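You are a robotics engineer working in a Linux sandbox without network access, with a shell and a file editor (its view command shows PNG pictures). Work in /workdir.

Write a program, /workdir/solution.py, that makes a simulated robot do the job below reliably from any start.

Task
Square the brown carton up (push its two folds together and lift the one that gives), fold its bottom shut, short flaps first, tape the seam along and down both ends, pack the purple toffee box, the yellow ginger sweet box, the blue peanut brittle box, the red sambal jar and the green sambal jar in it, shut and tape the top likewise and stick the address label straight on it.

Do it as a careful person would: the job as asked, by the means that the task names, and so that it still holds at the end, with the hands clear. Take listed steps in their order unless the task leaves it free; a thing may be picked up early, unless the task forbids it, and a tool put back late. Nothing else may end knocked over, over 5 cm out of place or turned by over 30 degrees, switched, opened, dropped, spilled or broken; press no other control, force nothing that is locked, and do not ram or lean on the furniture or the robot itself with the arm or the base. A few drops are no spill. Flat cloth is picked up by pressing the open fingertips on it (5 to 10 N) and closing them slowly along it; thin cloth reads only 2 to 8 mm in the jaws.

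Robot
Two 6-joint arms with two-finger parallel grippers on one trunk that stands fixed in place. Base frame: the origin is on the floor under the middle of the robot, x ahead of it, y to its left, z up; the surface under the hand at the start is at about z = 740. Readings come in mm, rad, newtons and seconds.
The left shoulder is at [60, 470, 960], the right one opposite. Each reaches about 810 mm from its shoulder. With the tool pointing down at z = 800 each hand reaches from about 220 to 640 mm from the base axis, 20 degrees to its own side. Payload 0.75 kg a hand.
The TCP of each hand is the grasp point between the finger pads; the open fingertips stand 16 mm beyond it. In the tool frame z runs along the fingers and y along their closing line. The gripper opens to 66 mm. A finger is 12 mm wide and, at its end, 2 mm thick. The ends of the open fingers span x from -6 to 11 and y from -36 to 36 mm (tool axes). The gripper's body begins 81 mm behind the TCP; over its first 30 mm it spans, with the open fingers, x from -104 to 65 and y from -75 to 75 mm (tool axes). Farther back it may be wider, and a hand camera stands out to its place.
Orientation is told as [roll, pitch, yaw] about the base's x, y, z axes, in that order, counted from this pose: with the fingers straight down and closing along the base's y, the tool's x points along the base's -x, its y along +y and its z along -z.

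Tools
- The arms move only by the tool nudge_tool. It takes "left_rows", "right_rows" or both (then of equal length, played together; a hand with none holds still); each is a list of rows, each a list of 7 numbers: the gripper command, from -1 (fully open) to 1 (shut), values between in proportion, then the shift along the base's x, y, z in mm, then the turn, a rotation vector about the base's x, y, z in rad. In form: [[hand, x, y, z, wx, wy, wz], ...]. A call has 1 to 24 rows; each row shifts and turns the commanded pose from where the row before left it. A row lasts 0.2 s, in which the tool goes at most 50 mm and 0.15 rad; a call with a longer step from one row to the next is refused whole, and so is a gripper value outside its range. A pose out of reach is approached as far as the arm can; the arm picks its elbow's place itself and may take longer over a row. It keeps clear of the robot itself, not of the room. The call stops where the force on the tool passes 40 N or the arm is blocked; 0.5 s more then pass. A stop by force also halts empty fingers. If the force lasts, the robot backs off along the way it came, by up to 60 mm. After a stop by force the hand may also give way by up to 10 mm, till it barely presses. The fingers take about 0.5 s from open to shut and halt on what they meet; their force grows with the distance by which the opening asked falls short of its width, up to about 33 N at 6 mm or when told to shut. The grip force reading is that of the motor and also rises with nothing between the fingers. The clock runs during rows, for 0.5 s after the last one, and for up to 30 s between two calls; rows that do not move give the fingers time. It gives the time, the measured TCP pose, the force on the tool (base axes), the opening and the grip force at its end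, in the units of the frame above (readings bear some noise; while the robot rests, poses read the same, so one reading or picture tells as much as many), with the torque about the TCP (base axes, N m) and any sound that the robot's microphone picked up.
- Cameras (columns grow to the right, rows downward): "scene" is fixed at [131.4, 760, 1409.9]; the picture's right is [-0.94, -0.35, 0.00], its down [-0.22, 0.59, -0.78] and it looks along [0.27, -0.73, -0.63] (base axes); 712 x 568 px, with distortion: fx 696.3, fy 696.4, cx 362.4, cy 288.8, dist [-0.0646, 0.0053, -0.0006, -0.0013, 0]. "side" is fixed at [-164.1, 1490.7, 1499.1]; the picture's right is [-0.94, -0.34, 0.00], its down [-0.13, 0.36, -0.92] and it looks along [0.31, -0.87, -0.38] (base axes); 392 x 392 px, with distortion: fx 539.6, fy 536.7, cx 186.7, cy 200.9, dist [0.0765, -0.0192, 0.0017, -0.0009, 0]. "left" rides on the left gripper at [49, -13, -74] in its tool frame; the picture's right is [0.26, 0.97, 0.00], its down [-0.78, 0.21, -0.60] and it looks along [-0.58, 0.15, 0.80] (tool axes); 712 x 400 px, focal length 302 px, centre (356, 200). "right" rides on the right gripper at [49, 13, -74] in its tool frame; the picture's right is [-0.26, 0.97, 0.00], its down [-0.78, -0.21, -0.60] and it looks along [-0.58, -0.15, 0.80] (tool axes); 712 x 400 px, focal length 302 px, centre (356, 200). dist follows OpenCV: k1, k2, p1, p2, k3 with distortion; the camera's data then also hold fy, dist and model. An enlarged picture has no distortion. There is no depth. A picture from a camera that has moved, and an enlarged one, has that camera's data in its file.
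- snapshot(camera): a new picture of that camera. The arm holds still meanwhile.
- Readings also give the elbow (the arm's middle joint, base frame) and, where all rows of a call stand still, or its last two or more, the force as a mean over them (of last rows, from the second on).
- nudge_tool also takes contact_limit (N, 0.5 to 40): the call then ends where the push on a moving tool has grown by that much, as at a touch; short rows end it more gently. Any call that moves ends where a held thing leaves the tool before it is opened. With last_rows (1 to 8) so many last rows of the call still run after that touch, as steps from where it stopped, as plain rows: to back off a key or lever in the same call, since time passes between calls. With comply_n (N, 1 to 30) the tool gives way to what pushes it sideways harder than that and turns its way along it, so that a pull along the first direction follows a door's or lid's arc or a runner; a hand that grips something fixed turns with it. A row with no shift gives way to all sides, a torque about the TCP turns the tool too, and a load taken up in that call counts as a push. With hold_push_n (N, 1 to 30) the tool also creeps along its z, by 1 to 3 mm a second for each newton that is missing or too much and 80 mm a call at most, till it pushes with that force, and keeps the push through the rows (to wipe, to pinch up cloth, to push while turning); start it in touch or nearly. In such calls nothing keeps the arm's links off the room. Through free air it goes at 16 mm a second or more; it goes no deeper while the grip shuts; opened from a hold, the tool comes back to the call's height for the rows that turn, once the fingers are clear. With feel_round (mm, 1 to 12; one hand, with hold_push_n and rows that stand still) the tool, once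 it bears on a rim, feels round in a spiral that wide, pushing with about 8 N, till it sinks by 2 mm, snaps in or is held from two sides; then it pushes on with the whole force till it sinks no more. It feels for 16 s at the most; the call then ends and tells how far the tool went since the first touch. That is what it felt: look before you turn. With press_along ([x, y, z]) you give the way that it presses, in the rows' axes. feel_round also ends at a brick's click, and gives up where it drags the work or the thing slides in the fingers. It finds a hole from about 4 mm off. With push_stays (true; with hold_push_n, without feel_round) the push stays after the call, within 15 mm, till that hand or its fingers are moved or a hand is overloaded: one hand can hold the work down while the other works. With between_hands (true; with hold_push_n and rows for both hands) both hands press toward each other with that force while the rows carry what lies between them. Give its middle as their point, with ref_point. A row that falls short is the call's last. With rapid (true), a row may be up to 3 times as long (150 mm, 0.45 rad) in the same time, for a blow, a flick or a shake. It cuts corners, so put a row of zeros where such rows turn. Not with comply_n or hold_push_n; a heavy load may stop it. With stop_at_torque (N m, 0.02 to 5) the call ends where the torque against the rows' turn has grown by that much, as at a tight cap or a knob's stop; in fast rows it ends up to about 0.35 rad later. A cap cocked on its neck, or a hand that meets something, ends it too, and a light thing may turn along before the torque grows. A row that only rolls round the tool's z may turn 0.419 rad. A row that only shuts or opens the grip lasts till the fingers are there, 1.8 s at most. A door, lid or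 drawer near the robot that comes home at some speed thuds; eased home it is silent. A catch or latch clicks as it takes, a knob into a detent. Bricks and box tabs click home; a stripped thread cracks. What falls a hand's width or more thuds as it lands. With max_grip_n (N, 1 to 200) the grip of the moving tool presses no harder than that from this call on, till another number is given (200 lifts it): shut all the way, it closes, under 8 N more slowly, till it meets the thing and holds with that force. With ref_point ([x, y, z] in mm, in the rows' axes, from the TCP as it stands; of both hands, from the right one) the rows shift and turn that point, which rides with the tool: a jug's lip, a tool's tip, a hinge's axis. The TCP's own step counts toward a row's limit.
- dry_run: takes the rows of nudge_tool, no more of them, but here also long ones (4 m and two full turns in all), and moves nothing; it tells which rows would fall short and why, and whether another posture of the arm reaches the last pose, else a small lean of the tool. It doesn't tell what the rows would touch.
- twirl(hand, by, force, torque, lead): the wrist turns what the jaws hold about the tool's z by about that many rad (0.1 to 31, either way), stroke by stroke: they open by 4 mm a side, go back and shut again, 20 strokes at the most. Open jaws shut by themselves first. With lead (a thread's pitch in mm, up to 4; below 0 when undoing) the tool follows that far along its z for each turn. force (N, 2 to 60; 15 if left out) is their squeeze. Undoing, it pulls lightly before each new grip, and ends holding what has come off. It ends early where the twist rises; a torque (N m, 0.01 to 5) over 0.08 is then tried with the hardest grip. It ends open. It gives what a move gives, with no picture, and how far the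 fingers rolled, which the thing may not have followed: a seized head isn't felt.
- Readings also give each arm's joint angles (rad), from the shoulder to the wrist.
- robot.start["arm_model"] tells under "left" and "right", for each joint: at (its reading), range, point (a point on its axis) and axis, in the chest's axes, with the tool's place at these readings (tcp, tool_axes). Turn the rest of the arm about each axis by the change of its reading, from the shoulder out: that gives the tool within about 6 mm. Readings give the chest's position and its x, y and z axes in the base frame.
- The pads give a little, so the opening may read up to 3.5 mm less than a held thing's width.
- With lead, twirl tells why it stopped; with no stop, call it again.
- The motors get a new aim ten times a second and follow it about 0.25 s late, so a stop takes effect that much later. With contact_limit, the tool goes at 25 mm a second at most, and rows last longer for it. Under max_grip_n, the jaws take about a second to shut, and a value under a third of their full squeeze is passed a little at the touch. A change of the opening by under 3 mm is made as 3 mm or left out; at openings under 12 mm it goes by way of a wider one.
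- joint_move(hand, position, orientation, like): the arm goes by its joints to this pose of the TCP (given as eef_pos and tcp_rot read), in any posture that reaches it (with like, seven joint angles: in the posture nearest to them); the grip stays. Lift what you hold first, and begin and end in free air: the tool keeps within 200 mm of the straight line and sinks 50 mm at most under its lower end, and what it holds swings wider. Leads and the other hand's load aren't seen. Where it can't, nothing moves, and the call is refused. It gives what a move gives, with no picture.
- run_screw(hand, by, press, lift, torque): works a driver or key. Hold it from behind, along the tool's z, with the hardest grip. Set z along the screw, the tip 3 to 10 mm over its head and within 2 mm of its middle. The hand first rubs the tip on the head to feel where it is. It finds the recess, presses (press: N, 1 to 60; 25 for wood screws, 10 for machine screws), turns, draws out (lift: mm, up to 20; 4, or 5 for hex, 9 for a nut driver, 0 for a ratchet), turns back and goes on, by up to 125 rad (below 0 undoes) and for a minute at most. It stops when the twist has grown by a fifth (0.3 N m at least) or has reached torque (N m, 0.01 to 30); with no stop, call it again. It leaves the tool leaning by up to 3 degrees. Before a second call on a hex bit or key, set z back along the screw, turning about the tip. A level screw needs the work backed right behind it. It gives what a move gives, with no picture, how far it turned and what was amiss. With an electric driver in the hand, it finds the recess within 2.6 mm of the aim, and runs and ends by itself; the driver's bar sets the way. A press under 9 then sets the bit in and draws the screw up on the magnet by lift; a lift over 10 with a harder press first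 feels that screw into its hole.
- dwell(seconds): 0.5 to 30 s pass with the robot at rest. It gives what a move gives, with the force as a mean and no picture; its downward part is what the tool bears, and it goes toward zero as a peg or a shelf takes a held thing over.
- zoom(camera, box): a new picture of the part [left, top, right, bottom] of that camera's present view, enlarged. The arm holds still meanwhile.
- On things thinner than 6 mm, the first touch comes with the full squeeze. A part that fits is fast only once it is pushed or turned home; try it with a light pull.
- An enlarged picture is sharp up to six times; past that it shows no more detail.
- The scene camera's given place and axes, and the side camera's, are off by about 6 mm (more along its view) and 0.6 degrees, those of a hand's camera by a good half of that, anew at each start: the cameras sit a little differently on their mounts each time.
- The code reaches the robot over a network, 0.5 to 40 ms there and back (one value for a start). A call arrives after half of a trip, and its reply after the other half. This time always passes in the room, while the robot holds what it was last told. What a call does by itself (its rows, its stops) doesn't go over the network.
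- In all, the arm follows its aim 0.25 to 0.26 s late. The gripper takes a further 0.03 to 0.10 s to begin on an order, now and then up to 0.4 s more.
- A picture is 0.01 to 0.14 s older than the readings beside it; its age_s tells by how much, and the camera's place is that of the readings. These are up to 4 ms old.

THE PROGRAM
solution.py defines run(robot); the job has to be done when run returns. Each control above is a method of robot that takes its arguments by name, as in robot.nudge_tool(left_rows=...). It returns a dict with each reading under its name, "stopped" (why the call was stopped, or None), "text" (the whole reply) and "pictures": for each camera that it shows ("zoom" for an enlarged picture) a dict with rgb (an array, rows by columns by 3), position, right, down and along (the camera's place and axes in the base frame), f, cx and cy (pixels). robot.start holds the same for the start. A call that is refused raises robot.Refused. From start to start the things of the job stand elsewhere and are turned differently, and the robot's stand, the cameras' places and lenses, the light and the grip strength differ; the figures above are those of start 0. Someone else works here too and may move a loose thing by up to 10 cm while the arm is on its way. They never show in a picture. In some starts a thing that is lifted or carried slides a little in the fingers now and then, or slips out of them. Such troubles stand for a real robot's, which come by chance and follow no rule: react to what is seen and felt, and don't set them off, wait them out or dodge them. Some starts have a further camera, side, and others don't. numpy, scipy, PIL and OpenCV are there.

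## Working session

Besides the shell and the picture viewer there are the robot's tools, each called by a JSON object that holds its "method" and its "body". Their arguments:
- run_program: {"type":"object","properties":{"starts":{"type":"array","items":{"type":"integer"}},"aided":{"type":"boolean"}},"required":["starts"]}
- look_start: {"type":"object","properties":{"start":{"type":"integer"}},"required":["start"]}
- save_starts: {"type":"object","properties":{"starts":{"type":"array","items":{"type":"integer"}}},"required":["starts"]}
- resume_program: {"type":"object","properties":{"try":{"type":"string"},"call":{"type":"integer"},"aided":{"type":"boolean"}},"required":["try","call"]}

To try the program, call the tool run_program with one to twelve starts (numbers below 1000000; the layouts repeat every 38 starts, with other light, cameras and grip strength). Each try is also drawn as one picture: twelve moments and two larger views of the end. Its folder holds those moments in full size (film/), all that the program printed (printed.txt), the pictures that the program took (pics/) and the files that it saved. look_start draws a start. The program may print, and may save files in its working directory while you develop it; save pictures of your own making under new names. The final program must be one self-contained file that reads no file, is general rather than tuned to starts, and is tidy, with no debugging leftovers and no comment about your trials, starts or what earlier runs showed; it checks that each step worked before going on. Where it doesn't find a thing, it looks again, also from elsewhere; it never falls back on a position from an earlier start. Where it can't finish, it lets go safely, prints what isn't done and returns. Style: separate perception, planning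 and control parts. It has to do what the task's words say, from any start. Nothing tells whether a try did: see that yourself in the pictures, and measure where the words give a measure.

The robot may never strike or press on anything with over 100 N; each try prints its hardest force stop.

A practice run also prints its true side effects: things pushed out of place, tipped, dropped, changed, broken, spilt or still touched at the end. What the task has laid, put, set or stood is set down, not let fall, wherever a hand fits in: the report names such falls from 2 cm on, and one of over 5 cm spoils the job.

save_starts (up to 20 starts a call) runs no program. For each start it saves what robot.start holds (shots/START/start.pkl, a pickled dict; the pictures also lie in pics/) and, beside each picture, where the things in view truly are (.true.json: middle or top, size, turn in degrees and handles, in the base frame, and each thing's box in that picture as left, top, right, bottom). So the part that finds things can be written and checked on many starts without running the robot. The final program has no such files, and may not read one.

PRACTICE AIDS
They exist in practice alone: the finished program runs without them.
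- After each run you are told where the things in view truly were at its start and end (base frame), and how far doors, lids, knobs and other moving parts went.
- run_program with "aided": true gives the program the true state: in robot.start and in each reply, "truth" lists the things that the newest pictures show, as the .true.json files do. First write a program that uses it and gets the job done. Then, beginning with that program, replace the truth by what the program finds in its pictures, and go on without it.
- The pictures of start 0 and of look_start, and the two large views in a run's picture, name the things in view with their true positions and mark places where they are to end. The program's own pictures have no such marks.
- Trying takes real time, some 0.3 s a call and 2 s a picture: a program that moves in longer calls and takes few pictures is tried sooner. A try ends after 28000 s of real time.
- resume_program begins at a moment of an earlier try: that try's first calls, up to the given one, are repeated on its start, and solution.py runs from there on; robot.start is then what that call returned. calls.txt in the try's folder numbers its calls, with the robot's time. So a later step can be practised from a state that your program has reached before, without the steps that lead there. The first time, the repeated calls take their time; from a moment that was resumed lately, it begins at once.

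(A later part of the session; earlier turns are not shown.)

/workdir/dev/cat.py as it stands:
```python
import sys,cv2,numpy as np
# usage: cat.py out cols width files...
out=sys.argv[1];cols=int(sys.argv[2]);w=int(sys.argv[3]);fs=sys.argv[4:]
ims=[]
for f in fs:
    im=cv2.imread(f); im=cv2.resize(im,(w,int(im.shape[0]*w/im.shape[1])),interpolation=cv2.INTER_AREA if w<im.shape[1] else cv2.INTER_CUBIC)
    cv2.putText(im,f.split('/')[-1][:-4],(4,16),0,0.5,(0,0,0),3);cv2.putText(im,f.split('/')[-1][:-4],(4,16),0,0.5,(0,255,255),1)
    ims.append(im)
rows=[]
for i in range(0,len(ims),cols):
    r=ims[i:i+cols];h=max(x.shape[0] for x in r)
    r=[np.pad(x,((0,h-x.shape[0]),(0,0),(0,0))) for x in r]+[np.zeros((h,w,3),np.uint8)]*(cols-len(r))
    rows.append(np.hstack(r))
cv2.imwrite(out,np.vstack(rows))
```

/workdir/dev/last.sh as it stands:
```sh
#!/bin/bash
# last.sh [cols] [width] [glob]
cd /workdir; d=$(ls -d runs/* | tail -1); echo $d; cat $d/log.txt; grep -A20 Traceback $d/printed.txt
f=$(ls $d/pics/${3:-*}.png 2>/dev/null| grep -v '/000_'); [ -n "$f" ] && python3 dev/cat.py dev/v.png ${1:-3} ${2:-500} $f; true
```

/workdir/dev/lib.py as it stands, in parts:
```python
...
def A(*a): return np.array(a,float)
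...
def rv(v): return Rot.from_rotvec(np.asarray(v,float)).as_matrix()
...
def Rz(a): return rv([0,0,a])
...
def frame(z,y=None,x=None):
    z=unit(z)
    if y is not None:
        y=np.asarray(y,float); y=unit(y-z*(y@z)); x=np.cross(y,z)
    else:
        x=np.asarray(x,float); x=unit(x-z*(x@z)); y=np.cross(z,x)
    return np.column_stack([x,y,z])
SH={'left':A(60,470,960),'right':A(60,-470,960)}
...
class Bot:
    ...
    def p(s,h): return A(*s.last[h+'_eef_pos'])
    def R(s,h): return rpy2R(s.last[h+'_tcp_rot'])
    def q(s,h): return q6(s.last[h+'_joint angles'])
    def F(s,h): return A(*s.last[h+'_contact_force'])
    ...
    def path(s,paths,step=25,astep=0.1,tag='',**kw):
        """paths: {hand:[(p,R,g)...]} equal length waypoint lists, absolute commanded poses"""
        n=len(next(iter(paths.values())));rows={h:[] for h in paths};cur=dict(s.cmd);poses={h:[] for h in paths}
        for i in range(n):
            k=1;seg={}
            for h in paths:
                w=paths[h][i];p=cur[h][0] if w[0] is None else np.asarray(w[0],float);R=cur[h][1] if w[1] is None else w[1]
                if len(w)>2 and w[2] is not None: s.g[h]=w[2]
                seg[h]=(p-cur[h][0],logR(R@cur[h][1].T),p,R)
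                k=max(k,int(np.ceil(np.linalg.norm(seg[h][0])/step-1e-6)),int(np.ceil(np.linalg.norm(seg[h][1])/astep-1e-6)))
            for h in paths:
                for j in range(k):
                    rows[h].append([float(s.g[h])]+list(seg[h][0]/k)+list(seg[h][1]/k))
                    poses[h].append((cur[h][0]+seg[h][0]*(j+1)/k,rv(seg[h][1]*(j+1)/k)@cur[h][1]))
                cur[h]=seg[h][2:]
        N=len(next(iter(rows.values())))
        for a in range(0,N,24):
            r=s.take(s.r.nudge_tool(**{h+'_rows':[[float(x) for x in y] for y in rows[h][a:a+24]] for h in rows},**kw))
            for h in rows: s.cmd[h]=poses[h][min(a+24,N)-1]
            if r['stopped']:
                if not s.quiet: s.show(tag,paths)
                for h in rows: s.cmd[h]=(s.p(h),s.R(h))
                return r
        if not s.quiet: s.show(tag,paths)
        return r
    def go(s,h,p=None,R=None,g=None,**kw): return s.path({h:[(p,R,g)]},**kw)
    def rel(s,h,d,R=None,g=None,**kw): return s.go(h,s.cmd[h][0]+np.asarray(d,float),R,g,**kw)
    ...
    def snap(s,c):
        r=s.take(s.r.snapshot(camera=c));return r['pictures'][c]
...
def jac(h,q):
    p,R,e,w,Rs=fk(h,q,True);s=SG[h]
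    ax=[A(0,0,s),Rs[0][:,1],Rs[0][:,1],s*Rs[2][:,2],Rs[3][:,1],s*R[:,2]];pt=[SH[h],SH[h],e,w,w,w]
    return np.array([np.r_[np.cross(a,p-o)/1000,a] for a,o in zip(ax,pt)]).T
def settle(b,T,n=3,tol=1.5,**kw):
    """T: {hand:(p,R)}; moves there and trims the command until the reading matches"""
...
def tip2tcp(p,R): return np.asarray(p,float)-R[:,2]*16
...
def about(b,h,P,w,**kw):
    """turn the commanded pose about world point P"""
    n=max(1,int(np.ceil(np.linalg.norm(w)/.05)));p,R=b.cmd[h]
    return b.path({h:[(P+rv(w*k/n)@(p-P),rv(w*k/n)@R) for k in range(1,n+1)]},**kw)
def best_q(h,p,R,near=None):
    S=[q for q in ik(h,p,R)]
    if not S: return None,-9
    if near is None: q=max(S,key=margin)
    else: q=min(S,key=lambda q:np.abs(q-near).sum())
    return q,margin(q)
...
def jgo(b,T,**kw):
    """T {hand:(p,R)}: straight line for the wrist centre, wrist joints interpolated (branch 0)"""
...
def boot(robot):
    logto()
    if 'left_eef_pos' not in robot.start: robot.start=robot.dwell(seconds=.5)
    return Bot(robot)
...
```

```bash
cd /workdir; dev/last.sh 4 330 '*zoom' | cut -c1-200 | sed 's/ bot LRFB.*//' | uniq
```

```text
runs/020_start3
 t=11.0 | l p=[403.  135.7 771.9] dp=[ 1.6  3.2 -7.5] dR=[-0.9  1.1  0.6] F=[0.9 1.  4. ] w=65.7/0
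th: 66.0
right_finger_force: 0.1
right_joint angles: [0.18, 0.508, 0.0, 1.93, 0.845, 0.853, -0.524]
right_elbow: [254.9, -435.1, 1193.1]
left joints allow a turn about the tool's z of: [1.047, -5.061]
chest position: [-0.2, -0.1, 960.0]
chest axes: [[1.0, 0.0, 0.0], [0.0, 1.0, 0.0], [0.0, 0.0, 1.0]]
 t=13.9 | r p=[ 434.5 -288.6  777.3] dp=[ -7.2   0.4 -17.3] dR=[ 1.3  0.6 -0.4] F=[-6.3 -1.9  8.3] w=65.3/0
right_finger_force: 0.0
right_joint angles: [0.176, 0.567, 0.0, 1.929, 0.887, 0.82, -0.586]
right_elbow: [268.1, -432.9, 1181.0]
right joints allow a turn about the tool's z of: [3.665, -2.443]
chest position: [-0.4, -0.1, 960.0]
chest axes: [[1.0, 0.0, 0.0002], [0.0, 1.0, 0.0], [-0.0002, 0.0, 1.0]]
 t=15.4 | l p=[402.5 117.7 765.1] dp=[-2.4  3.9 -4.8] dR=[-0.4  1.3  0.1] F=[-1.4  2.9  2.2] w=66.0/0 | r p=[ 435.7 -287.3  777.3] dp=[  3.4 -23.6   0. ] dR=[ 0.9  1.6 -2.7] F=[-12.7 -16.4  21.3] w=66
   carton [414.0, -7.0, 742.0] -85.0 0 wall 2
 t=17.0 | r p=[ 436.2 -269.4  791.6] dp=[  4.9 -17.2 -15.1] dR=[-0.1  1.3 -2.4] F=[ 0.3 -6.9 -1.4] w=66.0/0
   carton [414.0, -2.0, 746.0] -84.0 2 wall 2
 t=18.5 | r p=[ 445.9 -262.8  819.1] dp=[ 11.8 -17.   -3.5] dR=[-0.9 -0.5 -1.9] F=[  1.8 -15.1  -1.3] w=66.0/0
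   carton [418.0, 2.0, 754.0] -83.0 6 wall 2
 t=20.1 | r p=[ 432.2 -205.9  849.7] dp=[-10.8  23.3   5.4] dR=[0.9 0.4 2.6] F=[-0.7 -3.  -1.1] w=66.0/0
   carton [423.0, 11.0, 777.0] -83.0 17 wall 2
 t=21.6 | r p=[ 443.2 -189.   869. ] dp=[ 13.7 -14.5  -7.7] dR=[-0.6 -0.4 -2. ] F=[ -1.5 -15.4   4.2] w=66.0/0
   carton [426.0, 15.0, 786.0] -82.0 22 wall 2
 t=23.1 | r p=[ 457.1 -176.4  888.6] dp=[ 16.4 -16.5   2.6] dR=[-0.3 -1.  -1.9] F=[ -1.6 -21.8   8.3] w=66.0/0
   carton [433.0, 23.0, 791.0] -81.0 25 wall 2
 t=24.3 | l p=[397.9 140.8 807.9] dp=[ -4.4  -2.9 -12. ] dR=[-0.   1.6 -0.7] F=[ 2.3 -0.9 -2. ] w=66.0/0
 t=26.4 | l p=[388.2 269.8 940.5] dp=[-2.8 -3.4 -9.4] dR=[-0.5  1.8 -0.6] F=[ 1.3  0.4 -0.1] w=66.0/0
 t=27.9 | r p=[ 424.7 -121.7  873. ] dp=[-31.8  48.2 -17.7] dR=[1.2 0.8 4.3] F=[-2.  -3.2  1. ] w=66.0/0
   carton [424.0, 77.0, 788.0] -84.0 23 wall 2
 t=29.4 | r p=[424.1 -86.  864.8] dp=[  2.2   3.9 -11.8] dR=[ 1.  -0.2 -0.2] F=[-2.8 -5.2  4.8] w=66.0/0
   carton [424.0, 115.0, 786.0] -84.0 21 wall 2
 t=31.0 | r p=[423.3 -53.2 859.6] dp=[1.9 1.6 1.3] dR=[ 0.8 -0.1 -0.5] F=[-2.4 -6.3  7.2] w=66.0/0
   carton [426.0, 150.0, 785.0] -85.0 20 wall 2
 t=32.5 | r p=[424.9 -23.4 853.1] dp=[4.  2.8 9.7] dR=[ 0.9 -0.1 -0.5] F=[-2.4 -7.2 10.2] w=66.3/0
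   carton [429.0, 181.0, 783.0] -85.0 19 wall 2
 t=34.0 | r p=[425.8  -1.  847.4] dp=[ 2.5  4.1 19.2] dR=[ 1.1 -0.6 -0.4] F=[-2.6 -8.5 13.4] w=66.3/0
   carton [432.0, 205.0, 781.0] -86.0 18 wall 2
 t=35.6 | r p=[427.1   5.6 844. ] dp=[ 1.6  3.4 23.8] dR=[ 0.6 -0.3 -0.1] F=[-2.2 -8.7 16. ] w=66.3/1
   carton [433.0, 213.0, 780.0] -86.0 18 wall 2
 t=36.5 | r p=[418.8  -1.6 857.3] dp=[ -8.9  -0.  -29.9] dR=[-2.4  1.1  0.7] F=[2.6 2.3 3.5] w=66.0/1
   carton [423.0, 203.0, 784.0] -85.0 20 wall 2
 t=37.4 | r p=[414.7 -29.1 871.5] dp=[-15.1  -4.3 -47.5] dR=[-4.9  1.7  2.3] F=[ 3.1  2.4 -1.7] w=66.0/0
   carton [414.0, 176.0, 786.0] -83.0 22 wall 2
 t=38.4 | r p=[418.8 -60.5 894.7] dp=[-13.7  -4.6 -45.7] dR=[-4.9  1.6  2.4] F=[ 3.2  2.2 -1.3] w=66.0/0
   carton [414.0, 176.0, 782.0] -83.0 19 wall 2
 t=39.7 | r p=[420.2 -99.7 963.3] dp=[-15.8  -3.9 -47.1] dR=[-4.9  1.9  2.8] F=[-0.2  0.9 -1. ] w=66.0/0
   carton [414.0, 175.0, 742.0] -83.0 0 wall 2
```

View /workdir/dev/v.png

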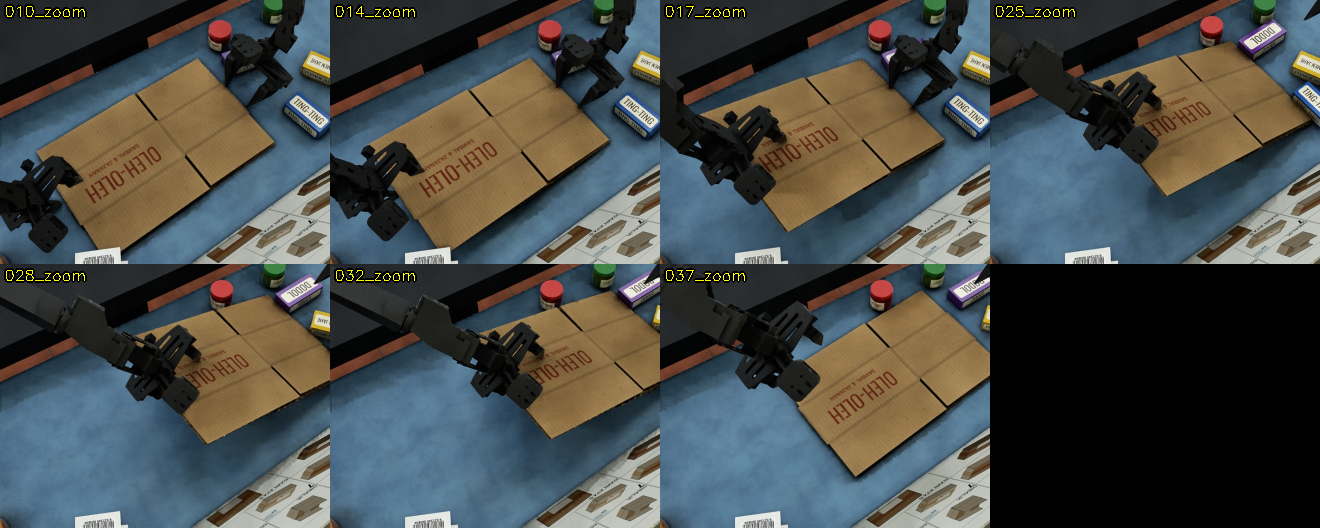

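```bash
cd /workdir; python3 - <<'E'
s=open('dev/lib.py').read()
s=s.replace("""            for h in rows: s.cmd[h]=poses[h][min(a+24,N)-1]
""","""            for h in rows:
                s.cmd[h]=poses[h][min(a+24,N)-1]
                if not kw and not r['stopped']: s.rec.append((h,s.cmd[h],s.q(h),s.F(h),A(*r[h+'_wrist_torque'])))
""").replace("        s.n=0\n","        s.n=0;s.rec=[]\n")
s+='''
def land(b,h,N=9):
    """down in plain steps until the table bears N; returns the read height"""
    for i in range(25):
        b.rel(h,-Z*(4 if b.F(h)[2]<3 else 2))
        if b.F(h)[2]>N: return b.p(h)[2]
def toz(b,h,z):
    for i in range(8):
        e=z-b.p(h)[2]
        if abs(e)<.7: break
        b.rel(h,Z*np.clip(e*1.3,-4,4))
'''
open('dev/lib.py','w').write(s)
E
cat > solution.py <<'E'
import sys;sys.path.insert(0,'/workdir/dev')
from lib import *
import pickle
def run(robot):
    b=boot(robot);cam=robot.start['pictures']['scene'];b.quiet=True
    for el,kind,er,sq in ((55,'x',55,25),(73,'x',73,25),(85,'x',85,25),(73,'x',73,45),(73,'v',56,25),(73,'v',72,25),(73,'v',72,45),(55,'v',56,25),(85,'v',56,25),(73,'x',55,10)):
        b.snap('scene')
        c=b.truth['brown carton'];C=A(*c['centre']);u=Rz(c['yaw']*D)@A(1,0,0);v=np.cross(Z,u)
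        RL=frame(u*np.cos(el*D)-Z*np.sin(el*D),x=-u);z=-u*np.cos(er*D)-Z*np.sin(er*D)
        RR=frame(z,x=-v) if kind=='v' else frame(z,x=u)
        low=RR[:,1]*np.sign(RR[:,1]@u)*33*(kind=='v')
        L=C-u*143;L[2]=745;Rr=C+u*313;Rr[2]=745
        jgo(b,{'left':(tip2tcp(L+Z*60,RL),RL),'right':(tip2tcp(Rr+Z*60,RR)-low,RR)})
        settle(b,{'left':(tip2tcp(L+Z*18,RL),RL),'right':(tip2tcp(Rr+Z*18,RR)-low,RR)},n=1)
        zz={}
        for h in SH:
            zz[h]=land(b,h);toz(b,h,zz[h]+1.5);zz[h]+=b.R(h)[2,2]*16+(low[2] if h=='right' else 0)
        for i in range(12):
            b.path({'left':[(b.cmd['left'][0]+u*4,None)],'right':[(b.cmd['right'][0]-u*4,None)]})
            if b.F('right')@u>6: break
        b.path({'left':[(b.cmd['left'][0]+u*(sq/2-8),None)],'right':[(b.cmd['right'][0]-u*(sq/2-8),None)]})
        o=f"{el} {kind}{er} sq{sq} tipz {zz['left']:.1f} {zz['right']:.1f}:"
        for k in range(4):
            if k: b.rel('right',Z*15-u*2*k,step=5)
            b.snap('scene');T=b.truth
            o+=f" [F{b.F('right')@u:.0f},{b.F('right')[2]:.0f} tilt{T['brown carton']['tilt']} th{T['brown carton left wall']['now']:.0f}]"
        print(o)
        b.rel('right',-Z*40+u*(12+sq/2),step=5)
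        b.path({'left':[(b.cmd['left'][0]-u*30,None),(b.cmd['left'][0]-u*30+Z*50,None)],'right':[(b.cmd['right'][0]+u*30,None),(b.cmd['right'][0]+u*30+Z*50,None)]})
    pickle.dump(b.rec,open('rec.pkl','wb'))
E
```

```text
(no output)
```

{"method": "run_program", "body": {"starts": [29], "aided": true}}

```text
start 29: the program ran to its end; ended at 422 s after 531 calls; force stops 0; side effects: none; picture: runs/021_start29/film.png
truly, at the start (base frame, mm): brown carton middle [415.0, 35.0, 742.0], turned -90.0 degrees; purple toffee box middle [317.0, 421.0, 756.0], turned -9.0 degrees; brown carton inside top [370.0, 35.0, 828.0], turned -90.0 degrees; yellow ginger sweet box middle [586.0, 281.0, 755.0], turned -110.0 degrees; blue peanut brittle box middle [594.0, 120.0, 757.0], turned -84.0 degrees; red sambal jar middle [281.0, 260.0, 770.0], turned -49.0 degrees; green sambal jar middle [366.0, 315.0, 770.0], turned 166.0 degrees; address label middle [635.0, -300.0, 815.0], turned -90.0 degrees; brown carton back bottom flap middle [321.0, -135.0, 752.0], turned to 0.0 degrees (shut 90.0, open 0.0); brown carton back wall middle [415.0, -135.0, 752.0], turned to 178.0 degrees (shut 90.0, open 0.0); brown carton front bottom flap middle [321.0, 35.0, 742.0], turned to 0.0 degrees (shut 90.0, open 0.0); brown carton left bottom flap middle [325.0, 70.0, 749.0], turned to 0.0 degrees (shut 90.0, open 0.0); brown carton left wall middle [415.0, 70.0, 749.0], turned to 2.0 degrees (shut 90.0, open 0.0); brown carton back top flap middle [509.0, -135.0, 752.0], turned to 0.0 degrees (shut 90.0, open 0.0); brown carton front top flap middle [509.0, 35.0, 742.0], turned to 0.0 degrees (shut 90.0, open 0.0); brown carton left top flap middle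 [505.0, 70.0, 749.0], turned to 0.0 degrees (shut 90.0, open 0.0)
truly, at the end (base frame, mm): brown carton middle [433.0, 148.0, 742.0], turned -101.0 degrees; purple toffee box middle [317.0, 421.0, 756.0], turned -9.0 degrees; brown carton inside top [389.0, 156.0, 828.0], turned -101.0 degrees; yellow ginger sweet box middle [591.0, 297.0, 755.0], turned -106.0 degrees; blue peanut brittle box middle [599.0, 120.0, 757.0], turned -90.0 degrees; red sambal jar middle [277.0, 265.0, 770.0], turned -47.0 degrees; green sambal jar middle [359.0, 322.0, 770.0], turned 164.0 degrees; address label middle [635.0, -300.0, 815.0], turned -90.0 degrees; brown carton left wall middle [439.0, 183.0, 749.0], turned to 2.0 degrees (shut 90.0, open 0.0); brown carton right wall middle [395.0, -54.0, 745.0], turned to 2.0 degrees (shut 90.0, open 0.0); brown carton left bottom flap middle [351.0, 199.0, 749.0], turned to 0.1 degrees (shut 90.0, open 0.0); brown carton left top flap middle [527.0, 166.0, 749.0], turned to 0.1 degrees (shut 90.0, open 0.0); brown carton right bottom flap middle [306.0, -37.0, 745.0], turned to 0.0 degrees (shut 90.0, open 0.0); brown carton right top flap middle [483.0, -70.0, 745.0], turned to -0.0 degrees (shut 90.0, open 0.0); brown carton back wall middle [401.0, -19.0, 752.0], turned to 178.0 degrees (shut 90.0, open 0.0); brown carton front bottom flap middle [340.0, 165.0, 742.0], turned to 0.0 degrees (shut 90.0, open 0.0)
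truly, parts that move: brown carton back bottom flap turns from 90 (shut) to 0 (open) degrees: 0 at the start, 0 to 0.1 on the way, 0.1 at the end; brown carton back wall turns from 90 (shut) to 0 (open) degrees: 178 at the start, 170.5 to 178 on the way, 178 at the end; brown carton front bottom flap turns from 90 (shut) to 0 (open) degrees: 0 at the start, 0 to 0.1 on the way, 0 at the end; brown carton left bottom flap turns from 90 (shut) to 0 (open) degrees: 0 at the start, 0 to 0.1 on the way, 0.1 at the end; brown carton left wall turns from 90 (shut) to 0 (open) degrees: 2 at the start, 2 to 9.5 on the way, 2 at the end; brown carton back top flap turns from 90 (shut) to 0 (open) degrees: 0 at the start, 0 to 0.1 on the way, 0.1 at the end; brown carton front top flap turns from 90 (shut) to 0 (open) degrees: 0 at the start, 0 to 0 on the way, 0 at the end; brown carton left top flap turns from 90 (shut) to 0 (open) degrees: 0 at the start, 0 to 0.1 on the way, 0.1 at the end
```

```bash
cd /workdir; d=$(ls -d runs/* | tail -1); cat $d/log.txt; grep -A20 Traceback $d/printed.txt
```

```text
55 x55 sq25 tipz 746.1 744.9: [F2,1 tilt0 th2] [F-0,-2 tilt0 th2] [F-0,-2 tilt0 th2] [F0,-1 tilt0 th2]
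73 x73 sq25 tipz 742.4 743.1: [F3,2 tilt0 th2] [F2,-3 tilt0 th2] [F0,-2 tilt0 th2] [F0,-2 tilt0 th2]
85 x85 sq25 tipz 740.5 741.3: [F10,7 tilt0 th2] [F3,-2 tilt0 th2] [F-1,-1 tilt0 th2] [F-0,-2 tilt0 th2]
73 x73 sq45 tipz 754.4 743.2: [F2,0 tilt0 th2] [F0,-2 tilt0 th2] [F1,-2 tilt0 th2] [F-0,-2 tilt0 th2]
73 v56 sq25 tipz 742.5 740.6: [F12,5 tilt1 th2] [F6,-3 tilt1 th2] [F9,-2 tilt1 th2] [F10,-2 tilt1 th10]
73 v72 sq25 tipz 742.6 740.6: [F13,6 tilt0 th2] [F6,-2 tilt0 th2] [F7,-2 tilt2 th2] [F12,-2 tilt3 th2]
73 v72 sq45 tipz 742.5 740.7: [F15,9 tilt0 th2] [F8,-2 tilt0 th2] [F9,-2 tilt1 th2] [F13,-2 tilt3 th2]
55 v56 sq25 tipz 745.6 740.6: [F13,8 tilt0 th2] [F5,-3 tilt0 th2] [F8,-2 tilt2 th2] [F12,-3 tilt3 th2]
85 v56 sq25 tipz 740.8 740.7: [F15,9 tilt1 th2] [F7,-3 tilt1 th2] [F9,-2 tilt2 th2] [F11,-1 tilt3 th2]
73 x55 sq10 tipz 742.4 745.7: [F8,7 tilt0 th2] [F1,-2 tilt0 th2] [F-1,-2 tilt0 th2] [F0,-2 tilt0 th2]
```

```bash
cd /workdir; cat > dev/fitk.py <<'E'
import sys;sys.path.insert(0,'/workdir/dev')
from lib import *
import pickle
np.set_printoptions(precision=2)
rec=pickle.load(open(sys.argv[1],'rb'))
for h in SH:
    X=[];Y=[];Q=[]
    for hh,(p,R),q,F,T in rec:
        if hh!=h: continue
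        qc=best_q(h,p,R,near=q)[0]
        if qc is None: continue
        X.append(qc-q);Y.append(-jac(h,q).T@np.r_[F,T]);Q.append(q)
    X=np.array(X);Y=np.array(Y);print(h,len(X))
    for j in range(6):
        M=np.c_[X[:,j],np.ones(len(X))];k=np.linalg.lstsq(M,Y[:,j],rcond=None)[0];r=Y[:,j]-M@k
        print(j,'k,off',k,'res',r.std().round(3),'dq deg pct',np.percentile(X[:,j]/D,[2,16,50,84,98]))
    for i in range(100,112): print(X[i]/D,Y[i])
    break
E
python3 dev/fitk.py runs/021_start29/rec.pkl
```

```text
left 296
0 k,off [51.13 -0.61] res 0.378 dq deg pct [0.23 0.54 0.93 1.11 2.3 ]
1 k,off [59.04  1.05] res 1.014 dq deg pct [-1.55 -1.12 -0.28  0.13  0.46]
2 k,off [58.23  0.03] res 0.479 dq deg pct [-0.92 -0.55  0.13  0.59  0.72]
3 k,off [2.24 0.09] res 0.235 dq deg pct [-1.99 -1.4  -0.99 -0.27  0.45]
4 k,off [11.    0.17] res 0.387 dq deg pct [-2.25 -1.91 -1.56 -1.   -0.58]
5 k,off [ 0.86 -0.  ] res 0.055 dq deg pct [-0.35  0.54  1.43  1.97  2.61]
[ 0.62  0.53  0.21 -1.08 -1.6   0.67] [-0.06  3.59  1.63 -0.32 -0.5  -0.14]
[ 0.62  0.25  0.22 -1.24 -1.35  0.92] [-0.11  2.34  1.2  -0.31 -0.24 -0.17]
[ 0.62 -0.05  0.22 -1.17 -1.26  1.13] [-0.29  2.1   1.37 -0.35 -0.03 -0.11]
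[ 0.62 -0.4   0.22 -1.07 -1.22  1.31] [ 0.15  0.72  0.79 -0.01  0.2   0.01]
[ 0.62 -0.69  0.22 -1.11 -1.3   1.51] [ 0.31  0.76  0.86 -0.04  0.27 -0.03]
[ 0.62 -1.04  0.21 -1.13 -1.15  1.63] [-0.19  0.11  0.61 -0.16  0.27 -0.03]
[ 0.62 -1.22  0.2  -1.05 -1.16  1.6 ] [ 0.2  -0.37  0.44  0.01  0.41 -0.01]
[ 0.62 -1.43  0.18 -1.05 -1.2   1.65] [ 0.14 -0.76 -0.01  0.02  0.26 -0.02]
[ 0.62 -1.45  0.17 -1.04 -1.18  1.56] [ 0.13 -0.21  0.56 -0.02  0.44  0.  ]
[ 1.05 -1.07 -0.13 -0.94 -1.43  1.49] [ 0.25 -0.03  0.04  0.07  0.1   0.  ]
[ 0.96 -0.8  -0.44 -1.02 -1.44  1.54] [-0.23 -0.   -0.04 -0.02 -0.03  0.03]
[ 1.04 -0.64 -0.47 -1.11 -1.45  1.64] [ 0.35  0.17 -0.18  0.12 -0.12  0.  ]
```

```bash
cd /workdir; cat > solution.py <<'E'
import sys;sys.path.insert(0,'/workdir/dev')
from lib import *
import pickle
def run(robot):
    b=boot(robot);cam=robot.start['pictures']['scene'];b.quiet=True
    for el,er,hz,sq in ((73,56,2,25),(73,56,5,25),(73,56,7,25),(73,56,9,25),(73,56,7,14),(73,72,2,25),(73,72,8,25),(73,56,2,8),(85,56,7,25),(60,56,7,25),(73,45,2,20)):
        b.snap('scene')
        c=b.truth['brown carton'];C=A(*c['centre']);u=Rz(c['yaw']*D)@A(1,0,0);v=np.cross(Z,u)
        RL=frame(u*np.cos(el*D)-Z*np.sin(el*D),x=-u);z=-u*np.cos(er*D)-Z*np.sin(er*D)
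        RR=frame(z,x=-v)
        low=RR[:,1]*np.sign(RR[:,1]@u)*33
        L=C-u*140;L[2]=745;Rr=C+u*313;Rr[2]=745
        jgo(b,{'left':(tip2tcp(L+Z*60,RL),RL),'right':(tip2tcp(Rr+Z*60,RR)-low,RR)})
        settle(b,{'left':(tip2tcp(L+Z*15,RL),RL),'right':(tip2tcp(Rr+Z*15,RR)-low,RR)},n=1)
        zl=land(b,'left');toz(b,'left',zl+1);b.rel('left',u*22);zl=land(b,'left',8)
        zr=land(b,'right');toz(b,'right',zr+hz)
        for i in range(30):
            f=b.F('right')@u
            if f>sq-1.5: break
            b.rel('right',-u*(4 if f<4 else 6)+Z*np.clip(zr+hz-b.p('right')[2]+(b.F('right')[2]*.3 if f>4 else 0),-2,2))
        o=f"{el} v{er} h{hz} sq{sq} C{C}:"
        for k in range(6):
            if k: b.rel('right',Z*7-u*np.clip(sq-b.F('right')@u,-4,4))
            b.snap('scene');T=b.truth;th=T['brown carton left wall']['now']
            o+=f" [z{b.p('right')[2]-zr:.0f} F{b.F('right')@u:.0f},{b.F('right')[2]:.0f} t{T['brown carton']['tilt']} {th:.1f}]"
            if th>8: break
        print(o)
        b.path({'right':[(b.p('right')+u*15,None),(b.p('right')+u*22+Z*(zr+5-b.p('right')[2]),None)]},step=6)
        b.path({'left':[(b.cmd['left'][0]-u*20+Z*10,None),(b.cmd['left'][0]-u*30+Z*50,None)],'right':[(b.cmd['right'][0]+u*30,None),(b.cmd['right'][0]+u*30+Z*50,None)]})
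E
```

```text
(no output)
```

{"method": "run_program", "body": {"starts": [29], "aided": true}}

```text
start 29: the program ran to its end; ended at 597 s after 822 calls; force stops 4, the hardest at 53 N; side effects: none; picture: runs/022_start29/film.png
truly, at the start (base frame, mm): brown carton middle [415.0, 35.0, 742.0], turned -90.0 degrees; purple toffee box middle [317.0, 421.0, 756.0], turned -9.0 degrees; brown carton inside top [370.0, 35.0, 828.0], turned -90.0 degrees; yellow ginger sweet box middle [586.0, 281.0, 755.0], turned -110.0 degrees; blue peanut brittle box middle [594.0, 120.0, 757.0], turned -84.0 degrees; red sambal jar middle [281.0, 260.0, 770.0], turned -49.0 degrees; green sambal jar middle [366.0, 315.0, 770.0], turned 166.0 degrees; address label middle [635.0, -300.0, 815.0], turned -90.0 degrees; brown carton back bottom flap middle [321.0, -135.0, 752.0], turned to 0.0 degrees (shut 90.0, open 0.0); brown carton back wall middle [415.0, -135.0, 752.0], turned to 178.0 degrees (shut 90.0, open 0.0); brown carton front bottom flap middle [321.0, 35.0, 742.0], turned to 0.0 degrees (shut 90.0, open 0.0); brown carton left bottom flap middle [325.0, 70.0, 749.0], turned to 0.0 degrees (shut 90.0, open 0.0); brown carton left wall middle [415.0, 70.0, 749.0], turned to 2.0 degrees (shut 90.0, open 0.0); brown carton back top flap middle [509.0, -135.0, 752.0], turned to 0.0 degrees (shut 90.0, open 0.0); brown carton front top flap middle [509.0, 35.0, 742.0], turned to 0.0 degrees (shut 90.0, open 0.0); brown carton left top flap middle [505.0, 70.0, 749.0], turned to 0.0 degrees (shut 90.0, open 0.0)
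truly, at the end (base frame, mm): brown carton middle [477.0, 41.0, 742.0], turned -75.0 degrees; purple toffee box middle [317.0, 421.0, 756.0], turned -9.0 degrees; brown carton inside top [434.0, 29.0, 828.0], turned -75.0 degrees; yellow ginger sweet box middle [586.0, 281.0, 755.0], turned -110.0 degrees; blue peanut brittle box middle [622.0, 129.0, 757.0], turned -76.0 degrees; red sambal jar middle [281.0, 260.0, 770.0], turned -49.0 degrees; green sambal jar middle [366.0, 315.0, 770.0], turned 166.0 degrees; address label middle [636.0, -299.0, 815.0], turned -91.0 degrees; brown carton left wall middle [468.0, 75.0, 749.0], turned to 2.0 degrees (shut 90.0, open 0.0); brown carton back wall middle [522.0, -123.0, 752.0], turned to 178.0 degrees (shut 90.0, open 0.0); brown carton left top flap middle [554.0, 99.0, 749.0], turned to 0.1 degrees (shut 90.0, open 0.0); brown carton left bottom flap middle [381.0, 51.0, 748.0], turned to 0.2 degrees (shut 90.0, open 0.0); brown carton back bottom flap middle [432.0, -148.0, 751.0], turned to 0.4 degrees (shut 90.0, open 0.0); brown carton back top flap middle [613.0, -98.0, 751.0], turned to 0.4 degrees (shut 90.0, open 0.0); brown carton front top flap middle [567.0, 66.0, 742.0], turned to 0.1 degrees (shut 90.0, open 0.0); brown carton front bottom flap middle [386.0, 16.0, 742.0], turned to 0.0 degrees (shut 90.0, open 0.0)
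truly, parts that move: brown carton back bottom flap turns from 90 (shut) to 0 (open) degrees: 0 at the start, 0 to 0.4 on the way, 0.4 at the end; brown carton back wall turns from 90 (shut) to 0 (open) degrees: 178 at the start, 171.7 to 178 on the way, 178 at the end; brown carton front bottom flap turns from 90 (shut) to 0 (open) degrees: 0 at the start, 0 to 0.1 on the way, 0 at the end; brown carton left bottom flap turns from 90 (shut) to 0 (open) degrees: 0 at the start, 0 to 0.3 on the way, 0.2 at the end; brown carton left wall turns from 90 (shut) to 0 (open) degrees: 2 at the start, 2 to 8.3 on the way, 2 at the end; brown carton back top flap turns from 90 (shut) to 0 (open) degrees: 0 at the start, 0 to 0.4 on the way, 0.4 at the end; brown carton front top flap turns from 90 (shut) to 0 (open) degrees: 0 at the start, 0 to 0.2 on the way, 0.1 at the end; brown carton left top flap turns from 90 (shut) to 0 (open) degrees: 0 at the start, 0 to 0.2 on the way, 0.1 at the end
```

```bash
cd /workdir; d=$(ls -d runs/* | tail -1); cat $d/log.txt; grep -A20 Traceback $d/printed.txt
```

```text
73 v56 h2 sq25 C[415.  35. 742.]: [z2 F25,0 t0 2.0] [z2 F22,-2 t0 2.0] [z4 F23,-2 t1 2.0] [z10 F24,-2 t2 2.0] [z25 F12,1 t9 2.0] [z32 F13,0 t10 2.0]
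73 v56 h5 sq25 C[423.  30. 758.]: [z4 F25,0 t1 2.2] [z4 F23,-1 t1 2.2] [z7 F23,-3 t1 3.1] [z13 F25,-2 t1 5.1] [z14 F1,0 t1 5.3] [z13 F0,-1 t1 3.9]
73 v56 h7 sq25 C[433.  45. 742.]: [z7 F15,3 t0 2.0] [z8 F15,-1 t0 2.2] [z9 F15,-1 t0 2.7] [z11 F16,-2 t0 3.5] [z17 F16,-2 t0 5.4] [z25 F17,-1 t0 8.0]
73 v56 h9 sq25 C[453.  62. 742.]: [z11 F6,8 t2 2.0] [z12 F2,2 t2 2.0] [z13 F0,1 t1 2.0] [z16 F2,0 t1 2.0] [z19 F1,-1 t1 2.0] [z22 F0,-1 t1 2.0]
73 v56 h7 sq14 C[459.  36. 742.]: [z8 F14,5 t0 2.0] [z8 F13,2 t0 2.0] [z7 F13,-1 t0 2.1] [z12 F14,-3 t0 3.5] [z19 F13,-2 t0 6.0] [z26 F14,-2 t0 8.3]
73 v72 h2 sq25 C[463.  42. 742.]: [z1 F10,0 t0 2.1] [z4 F10,-0 t1 2.1] [z6 F10,-1 t1 2.1] [z10 F12,-2 t1 2.1] [z14 F11,-1 t2 2.1] [z18 F12,-1 t3 2.1]
73 v72 h8 sq25 C[474.  54. 742.]: [z8 F2,0 t0 2.0] [z12 F1,-0 t0 2.0] [z17 F0,0 t0 2.0] [z22 F1,1 t0 2.0] [z28 F1,-1 t0 2.0] [z36 F1,-0 t0 2.0]
73 v56 h2 sq8 C[474.  54. 742.]: [z2 F2,0 t0 2.0] [z4 F0,-0 t0 2.0] [z8 F1,-1 t0 2.0] [z11 F0,-2 t0 2.0] [z16 F0,-2 t0 2.0] [z20 F0,-1 t0 2.0]
85 v56 h7 sq25 C[474.  54. 742.]: [z7 F1,1 t0 2.0] [z8 F1,0 t0 2.0] [z12 F0,-1 t0 2.0] [z15 F0,-1 t0 2.0] [z21 F1,-1 t0 2.0] [z24 F0,-2 t0 2.0]
60 v56 h7 sq25 C[473.  50. 742.]: [z7 F1,-0 t0 2.0] [z8 F1,-0 t0 2.0] [z12 F0,-0 t0 2.0] [z15 F-0,-1 t0 2.0] [z19 F0,-2 t0 2.0] [z24 F-0,-1 t0 2.0]
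73 v45 h2 sq20 C[477.  45. 742.]: [z2 F-1,2 t0 2.0] [z4 F1,-1 t0 2.0] [z7 F1,1 t0 2.0] [z10 F1,-2 t0 2.0] [z14 F-0,-2 t0 2.0] [z20 F-0,-1 t0 2.0]
```

```bash
cd /workdir; cat > dev/steps.py <<'E'
from lib import *
def th_true(b):
    b.snap('scene');T=b.truth;c=T['brown carton']
    w=[T[n]['now'] if 'back' not in n else 180-T[n]['now'] for n in ('brown carton left wall','brown carton right wall','brown carton back wall') if n in b.fresh]
    return f"C{A(*c['centre'])} {c['yaw']:.0f} t{c['tilt']} th{w[0] if w else -1:.0f}"
def square(b,hz=6,lean=60,top=146):
    b.quiet=True
    c=b.truth['brown carton'];C=A(*c['centre']);u=Rz(c['yaw']*D)@A(1,0,0);v=np.cross(Z,u)
    RL=lambda e:frame(u*np.cos(e*D)-Z*np.sin(e*D),x=-u)
    RR=lambda e:frame(-u*np.cos(e*D)-Z*np.sin(e*D),x=-v)
    el,er=76,68
    tipr=A(0,33*np.sign(RR(er)[:,1]@u),16)
    L=C-u*140;L[2]=745;Rr=C+u*310;Rr[2]=745
    jgo(b,{'left':(tip2tcp(L+Z*70,RL(el)),RL(el)),'right':(Rr+Z*70-RR(er)@tipr,RR(er))})
    settle(b,{'left':(tip2tcp(L+Z*15,RL(el)),RL(el)),'right':(Rr+Z*15-RR(er)@tipr,RR(er))},n=1)
    zl=land(b,'left');toz(b,'left',zl+1);b.rel('left',u*18);zl=land(b,'left',8)
    zr=land(b,'right');toz(b,'right',zr+hz);h='right'
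    for i in range(20):
        f=b.F(h)@u
        if f>13: break
        b.rel(h,-u*(4 if f<4 else 6)+Z*np.clip(zr+hz-b.p(h)[2]+(b.F(h)[2]*.3 if f>4 else 0),-2,2))
    tip=lambda:b.p(h)+b.R(h)@tipr
    arc=lambda t:170*(u*np.cos(t*D)+Z*np.sin(t*D))
    H=tip()-arc(2);left=True;e0=er;l0=el
    def ang(): d=tip()-H;return np.arctan2(d@Z,d@u)/D
    def step(dt,P,dirn):
        nonlocal e0
        t=ang();p,R=b.cmd[h];e=np.clip(er+(t+dt-25)*.27,er,84)
        Q=rv(v*(e-e0)*D*np.sign(np.cross(RR(60)[:,2],RR(70)[:,2])@v));e0=e
        d=arc(t+dt)-arc(t)-dirn*np.clip((P-b.F(h)@dirn)*(1.5-1.1*abs(dirn[2])),-6,6)
        b.go(h,p+R@tipr+d-Q@R@tipr,Q@R,step=12)
    for i in range(60):
        t=ang()
        if t>top: break
        if left and 35<t<70 and l0>lean:
            about(b,'left',b.cmd['left'][0]+b.cmd['left'][1][:,2]*16,np.cross(RL(70)[:,2],RL(60)[:,2])/np.sin(10*D)*8*D);l0-=8
        if left and t>68:
            b.rel('left',-u*15+Z*40);b.rel('left',-u*130+Z*150);left=False
        step(3 if t<10 else min(7,top+1.5-t),14 if t<100 else 9,arc(min(t,90))/170)
        if i%2: print(f"{ang():.0f} r{np.linalg.norm(tip()-H):.0f} F{b.F(h)@u:.0f},{b.F(h)[2]:.0f}",th_true(b))
    for i in range(8):
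        step(-8,5,Z)
        if ang()<95: break
    print(f"{ang():.0f}",th_true(b))
    b.rel(h,Z*70+u*15);print(th_true(b))
E
cat > solution.py <<'E'
import sys;sys.path.insert(0,'/workdir/dev')
from steps import *
def run(robot):
    b=boot(robot);square(b)
E
```

```text
(no output)
```

{"method": "run_program", "body": {"starts": [29], "aided": true}}

```text
start 29: the program ran to its end; ended at 79 s after 112 calls; force stops 0; side effects: none; picture: runs/023_start29/film.png
truly, at the start (base frame, mm): brown carton middle [415.0, 35.0, 742.0], turned -90.0 degrees; purple toffee box middle [317.0, 421.0, 756.0], turned -9.0 degrees; brown carton inside top [370.0, 35.0, 828.0], turned -90.0 degrees; yellow ginger sweet box middle [586.0, 281.0, 755.0], turned -110.0 degrees; blue peanut brittle box middle [594.0, 120.0, 757.0], turned -84.0 degrees; red sambal jar middle [281.0, 260.0, 770.0], turned -49.0 degrees; green sambal jar middle [366.0, 315.0, 770.0], turned 166.0 degrees; address label middle [635.0, -300.0, 815.0], turned -90.0 degrees; brown carton back bottom flap middle [321.0, -135.0, 752.0], turned to 0.0 degrees (shut 90.0, open 0.0); brown carton back wall middle [415.0, -135.0, 752.0], turned to 178.0 degrees (shut 90.0, open 0.0); brown carton front bottom flap middle [321.0, 35.0, 742.0], turned to 0.0 degrees (shut 90.0, open 0.0); brown carton left bottom flap middle [325.0, 70.0, 749.0], turned to 0.0 degrees (shut 90.0, open 0.0); brown carton left wall middle [415.0, 70.0, 749.0], turned to 2.0 degrees (shut 90.0, open 0.0); brown carton back top flap middle [509.0, -135.0, 752.0], turned to 0.0 degrees (shut 90.0, open 0.0); brown carton front top flap middle [509.0, 35.0, 742.0], turned to 0.0 degrees (shut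 90.0, open 0.0); brown carton left top flap middle [505.0, 70.0, 749.0], turned to 0.0 degrees (shut 90.0, open 0.0)
truly, at the end (base frame, mm): brown carton middle [406.0, 124.0, 742.0], turned -87.0 degrees; purple toffee box middle [317.0, 421.0, 756.0], turned -9.0 degrees; brown carton inside top [361.0, 122.0, 828.0], turned -87.0 degrees; yellow ginger sweet box middle [586.0, 281.0, 755.0], turned -110.0 degrees; blue peanut brittle box middle [594.0, 120.0, 757.0], turned -84.0 degrees; red sambal jar middle [281.0, 261.0, 770.0], turned -50.0 degrees; green sambal jar middle [366.0, 315.0, 770.0], turned 166.0 degrees; address label middle [635.0, -300.0, 815.0], turned -90.0 degrees; brown carton back wall middle [416.0, -42.0, 779.0], turned to 168.6 degrees (shut 90.0, open 0.0); brown carton back bottom flap middle [322.0, -48.0, 779.0], turned to 0.1 degrees (shut 90.0, open 0.0); brown carton back top flap middle [509.0, -36.0, 779.0], turned to 0.1 degrees (shut 90.0, open 0.0); brown carton left wall middle [403.0, 161.0, 762.0], turned to 11.4 degrees (shut 90.0, open 0.0); brown carton left top flap middle [493.0, 167.0, 762.0], turned to 0.1 degrees (shut 90.0, open 0.0); brown carton left bottom flap middle [314.0, 156.0, 762.0], turned to 0.3 degrees (shut 90.0, open 0.0); brown carton front bottom flap middle [312.0, 119.0, 742.0], turned to 0.0 degrees (shut 90.0, open 0.0); brown carton front top flap middle [499.0, 130.0, 742.0], turned to 0.1 degrees (shut 90.0, open 0.0)
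truly, parts that move: brown carton back bottom flap turns from 90 (shut) to 0 (open) degrees: 0 at the start, 0 to 0.1 on the way, 0.1 at the end; brown carton back wall turns from 90 (shut) to 0 (open) degrees: 178 at the start, 100.5 to 178 on the way, 168.6 at the end; brown carton front bottom flap turns from 90 (shut) to 0 (open) degrees: 0 at the start, 0 to 0 on the way, 0 at the end; brown carton left bottom flap turns from 90 (shut) to 0 (open) degrees: 0 at the start, 0 to 0.3 on the way, 0.3 at the end; brown carton left wall turns from 90 (shut) to 0 (open) degrees: 2 at the start, 2 to 79.5 on the way, 11.4 at the end; brown carton back top flap turns from 90 (shut) to 0 (open) degrees: 0 at the start, 0 to 0.1 on the way, 0.1 at the end; brown carton front top flap turns from 90 (shut) to 0 (open) degrees: 0 at the start, 0 to 0.1 on the way, 0.1 at the end; brown carton left top flap turns from 90 (shut) to 0 (open) degrees: 0 at the start, 0 to 0.1 on the way, 0.1 at the end
```

```bash
cd /workdir; d=$(ls -d runs/* | tail -1); cat $d/log.txt; grep -A20 Traceback $d/printed.txt; tail -2 $d/calls.txt
```

```text
4 r171 F12,-2 C[413.  50. 744.] -88 t1 th2
10 r170 F13,-1 C[414.  51. 742.] -88 t0 th10
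21 r171 F15,1 C[415.  50. 742.] -87 t0 th21
37 r172 F14,6 C[416.  50. 742.] -87 t0 th37
57 r172 F11,9 C[418.  51. 743.] -87 t1 th58
74 r173 F7,12 C[418.  50. 744.] -87 t1 th75
92 r146 F3,-0 C[406. 123. 742.] -86 t0 th18
109 r137 F5,0 C[406. 123. 742.] -86 t0 th18
118 r134 F0,1 C[406. 123. 742.] -86 t0 th18
119 r129 F2,-1 C[406. 123. 742.] -86 t0 th18
122 r127 F2,1 C[406. 123. 742.] -86 t0 th18
123 r125 F1,0 C[406. 123. 742.] -86 t0 th18
125 r123 F2,2 C[406. 123. 742.] -86 t0 th18
127 r120 F1,0 C[406. 123. 742.] -86 t0 th18
129 r119 F-0,1 C[406. 123. 742.] -86 t0 th18
134 r116 F1,1 C[406. 123. 742.] -86 t0 th18
137 r116 F0,1 C[406. 123. 742.] -86 t0 th18
141 r114 F0,1 C[406. 123. 742.] -86 t0 th18
90 C[406. 124. 742.] -87 t0 th11
C[406. 124. 742.] -87 t0 th11
111 79.4 s nudge_tool
112 79.4 s snapshot
```

```bash
cd /workdir; python3 - <<'E'
s=open('dev/steps.py').read()
a=s.index("    tip=lambda:")
s=s[:a]+'''    tip=lambda:b.p(h)+b.R(h)@tipr
    ltip=lambda:b.p('left')+b.R('left')[:,2]*16
    arc=lambda t:170*(u*np.cos(t*D)+Z*np.sin(t*D))
    H0=tip()-arc(2);L0=ltip();H=H0;left=True;e0=er;l0=el;sh=0
    def ang(): d=tip()-H;return np.arctan2(d@Z,d@u)/D
    def turn(hh,off,d,Q):
        p,R=b.cmd[hh];return [(p+R@off+d-Q@R@off,Q@R)]
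    def step(dt,P,dirn):
        nonlocal e0,l0,sh,H
        t=ang();e=np.clip(er+(t+dt-25)*.27,er,84)
        d=arc(t+dt)-arc(t)-dirn*np.clip((P-b.F(h)@dirn)*(1.2-.8*abs(dirn[2])),-6,6)
        W={}
        if left:
            l=np.interp(t+dt,(25,72),(el,lean));s2=np.interp(t+dt,(12,66),(0,shift))
            dl=u*(s2-sh);err=L0+u*sh-ltip();d=d+dl
            W['left']=turn('left',A(0,0,16),dl+.3*(err-Z*err[2])+Z*np.clip((b.F('left')[2]-4)*.3,-2,2),RL(l)@RL(l0).T);l0=l;sh=s2
        W[h]=turn(h,tipr,d,RR(e)@RR(e0).T);e0=e
        b.path(W,step=12,astep=.06)
        if left: H=H0+u*((ltip()-L0)@u)
    for i in range(60):
        t=ang()
        if t>top: break
        if left and t>81:
            b.rel('left',-u*25+Z*20);b.rel('left',-u*130+Z*150);left=False
        step(3 if t<10 else min(6,top+1.5-t,84-t if left else 9),14 if t<70 else 18 if t<100 else 9,arc(min(t,90))/170)
        if i%2: print(f"{ang():.0f} r{np.linalg.norm(tip()-H):.0f} F{b.F(h)@u:.0f},{b.F(h)[2]:.0f} L{ltip()-L0} {b.F('left')[2]:.0f}",th_true(b))
    for i in range(8):
        step(-8,5,Z)
        if ang()<95: break
    print(f"{ang():.0f}",th_true(b))
    b.rel(h,Z*70+u*15);print(th_true(b))
'''
s=s.replace("lean=60,top=146","lean=46,top=144,shift=100")
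open('dev/steps.py','w').write(s)
E
cat > dev/l.sh <<'E'
cd /workdir; d=$(ls -d runs/* | tail -1); cat $d/log.txt | cut -c1-${1:-220}; grep -A20 Traceback $d/printed.txt|tail -8; tail -1 $d/calls.txt
E
chmod +x dev/l.sh
```

```text
(no output)
```

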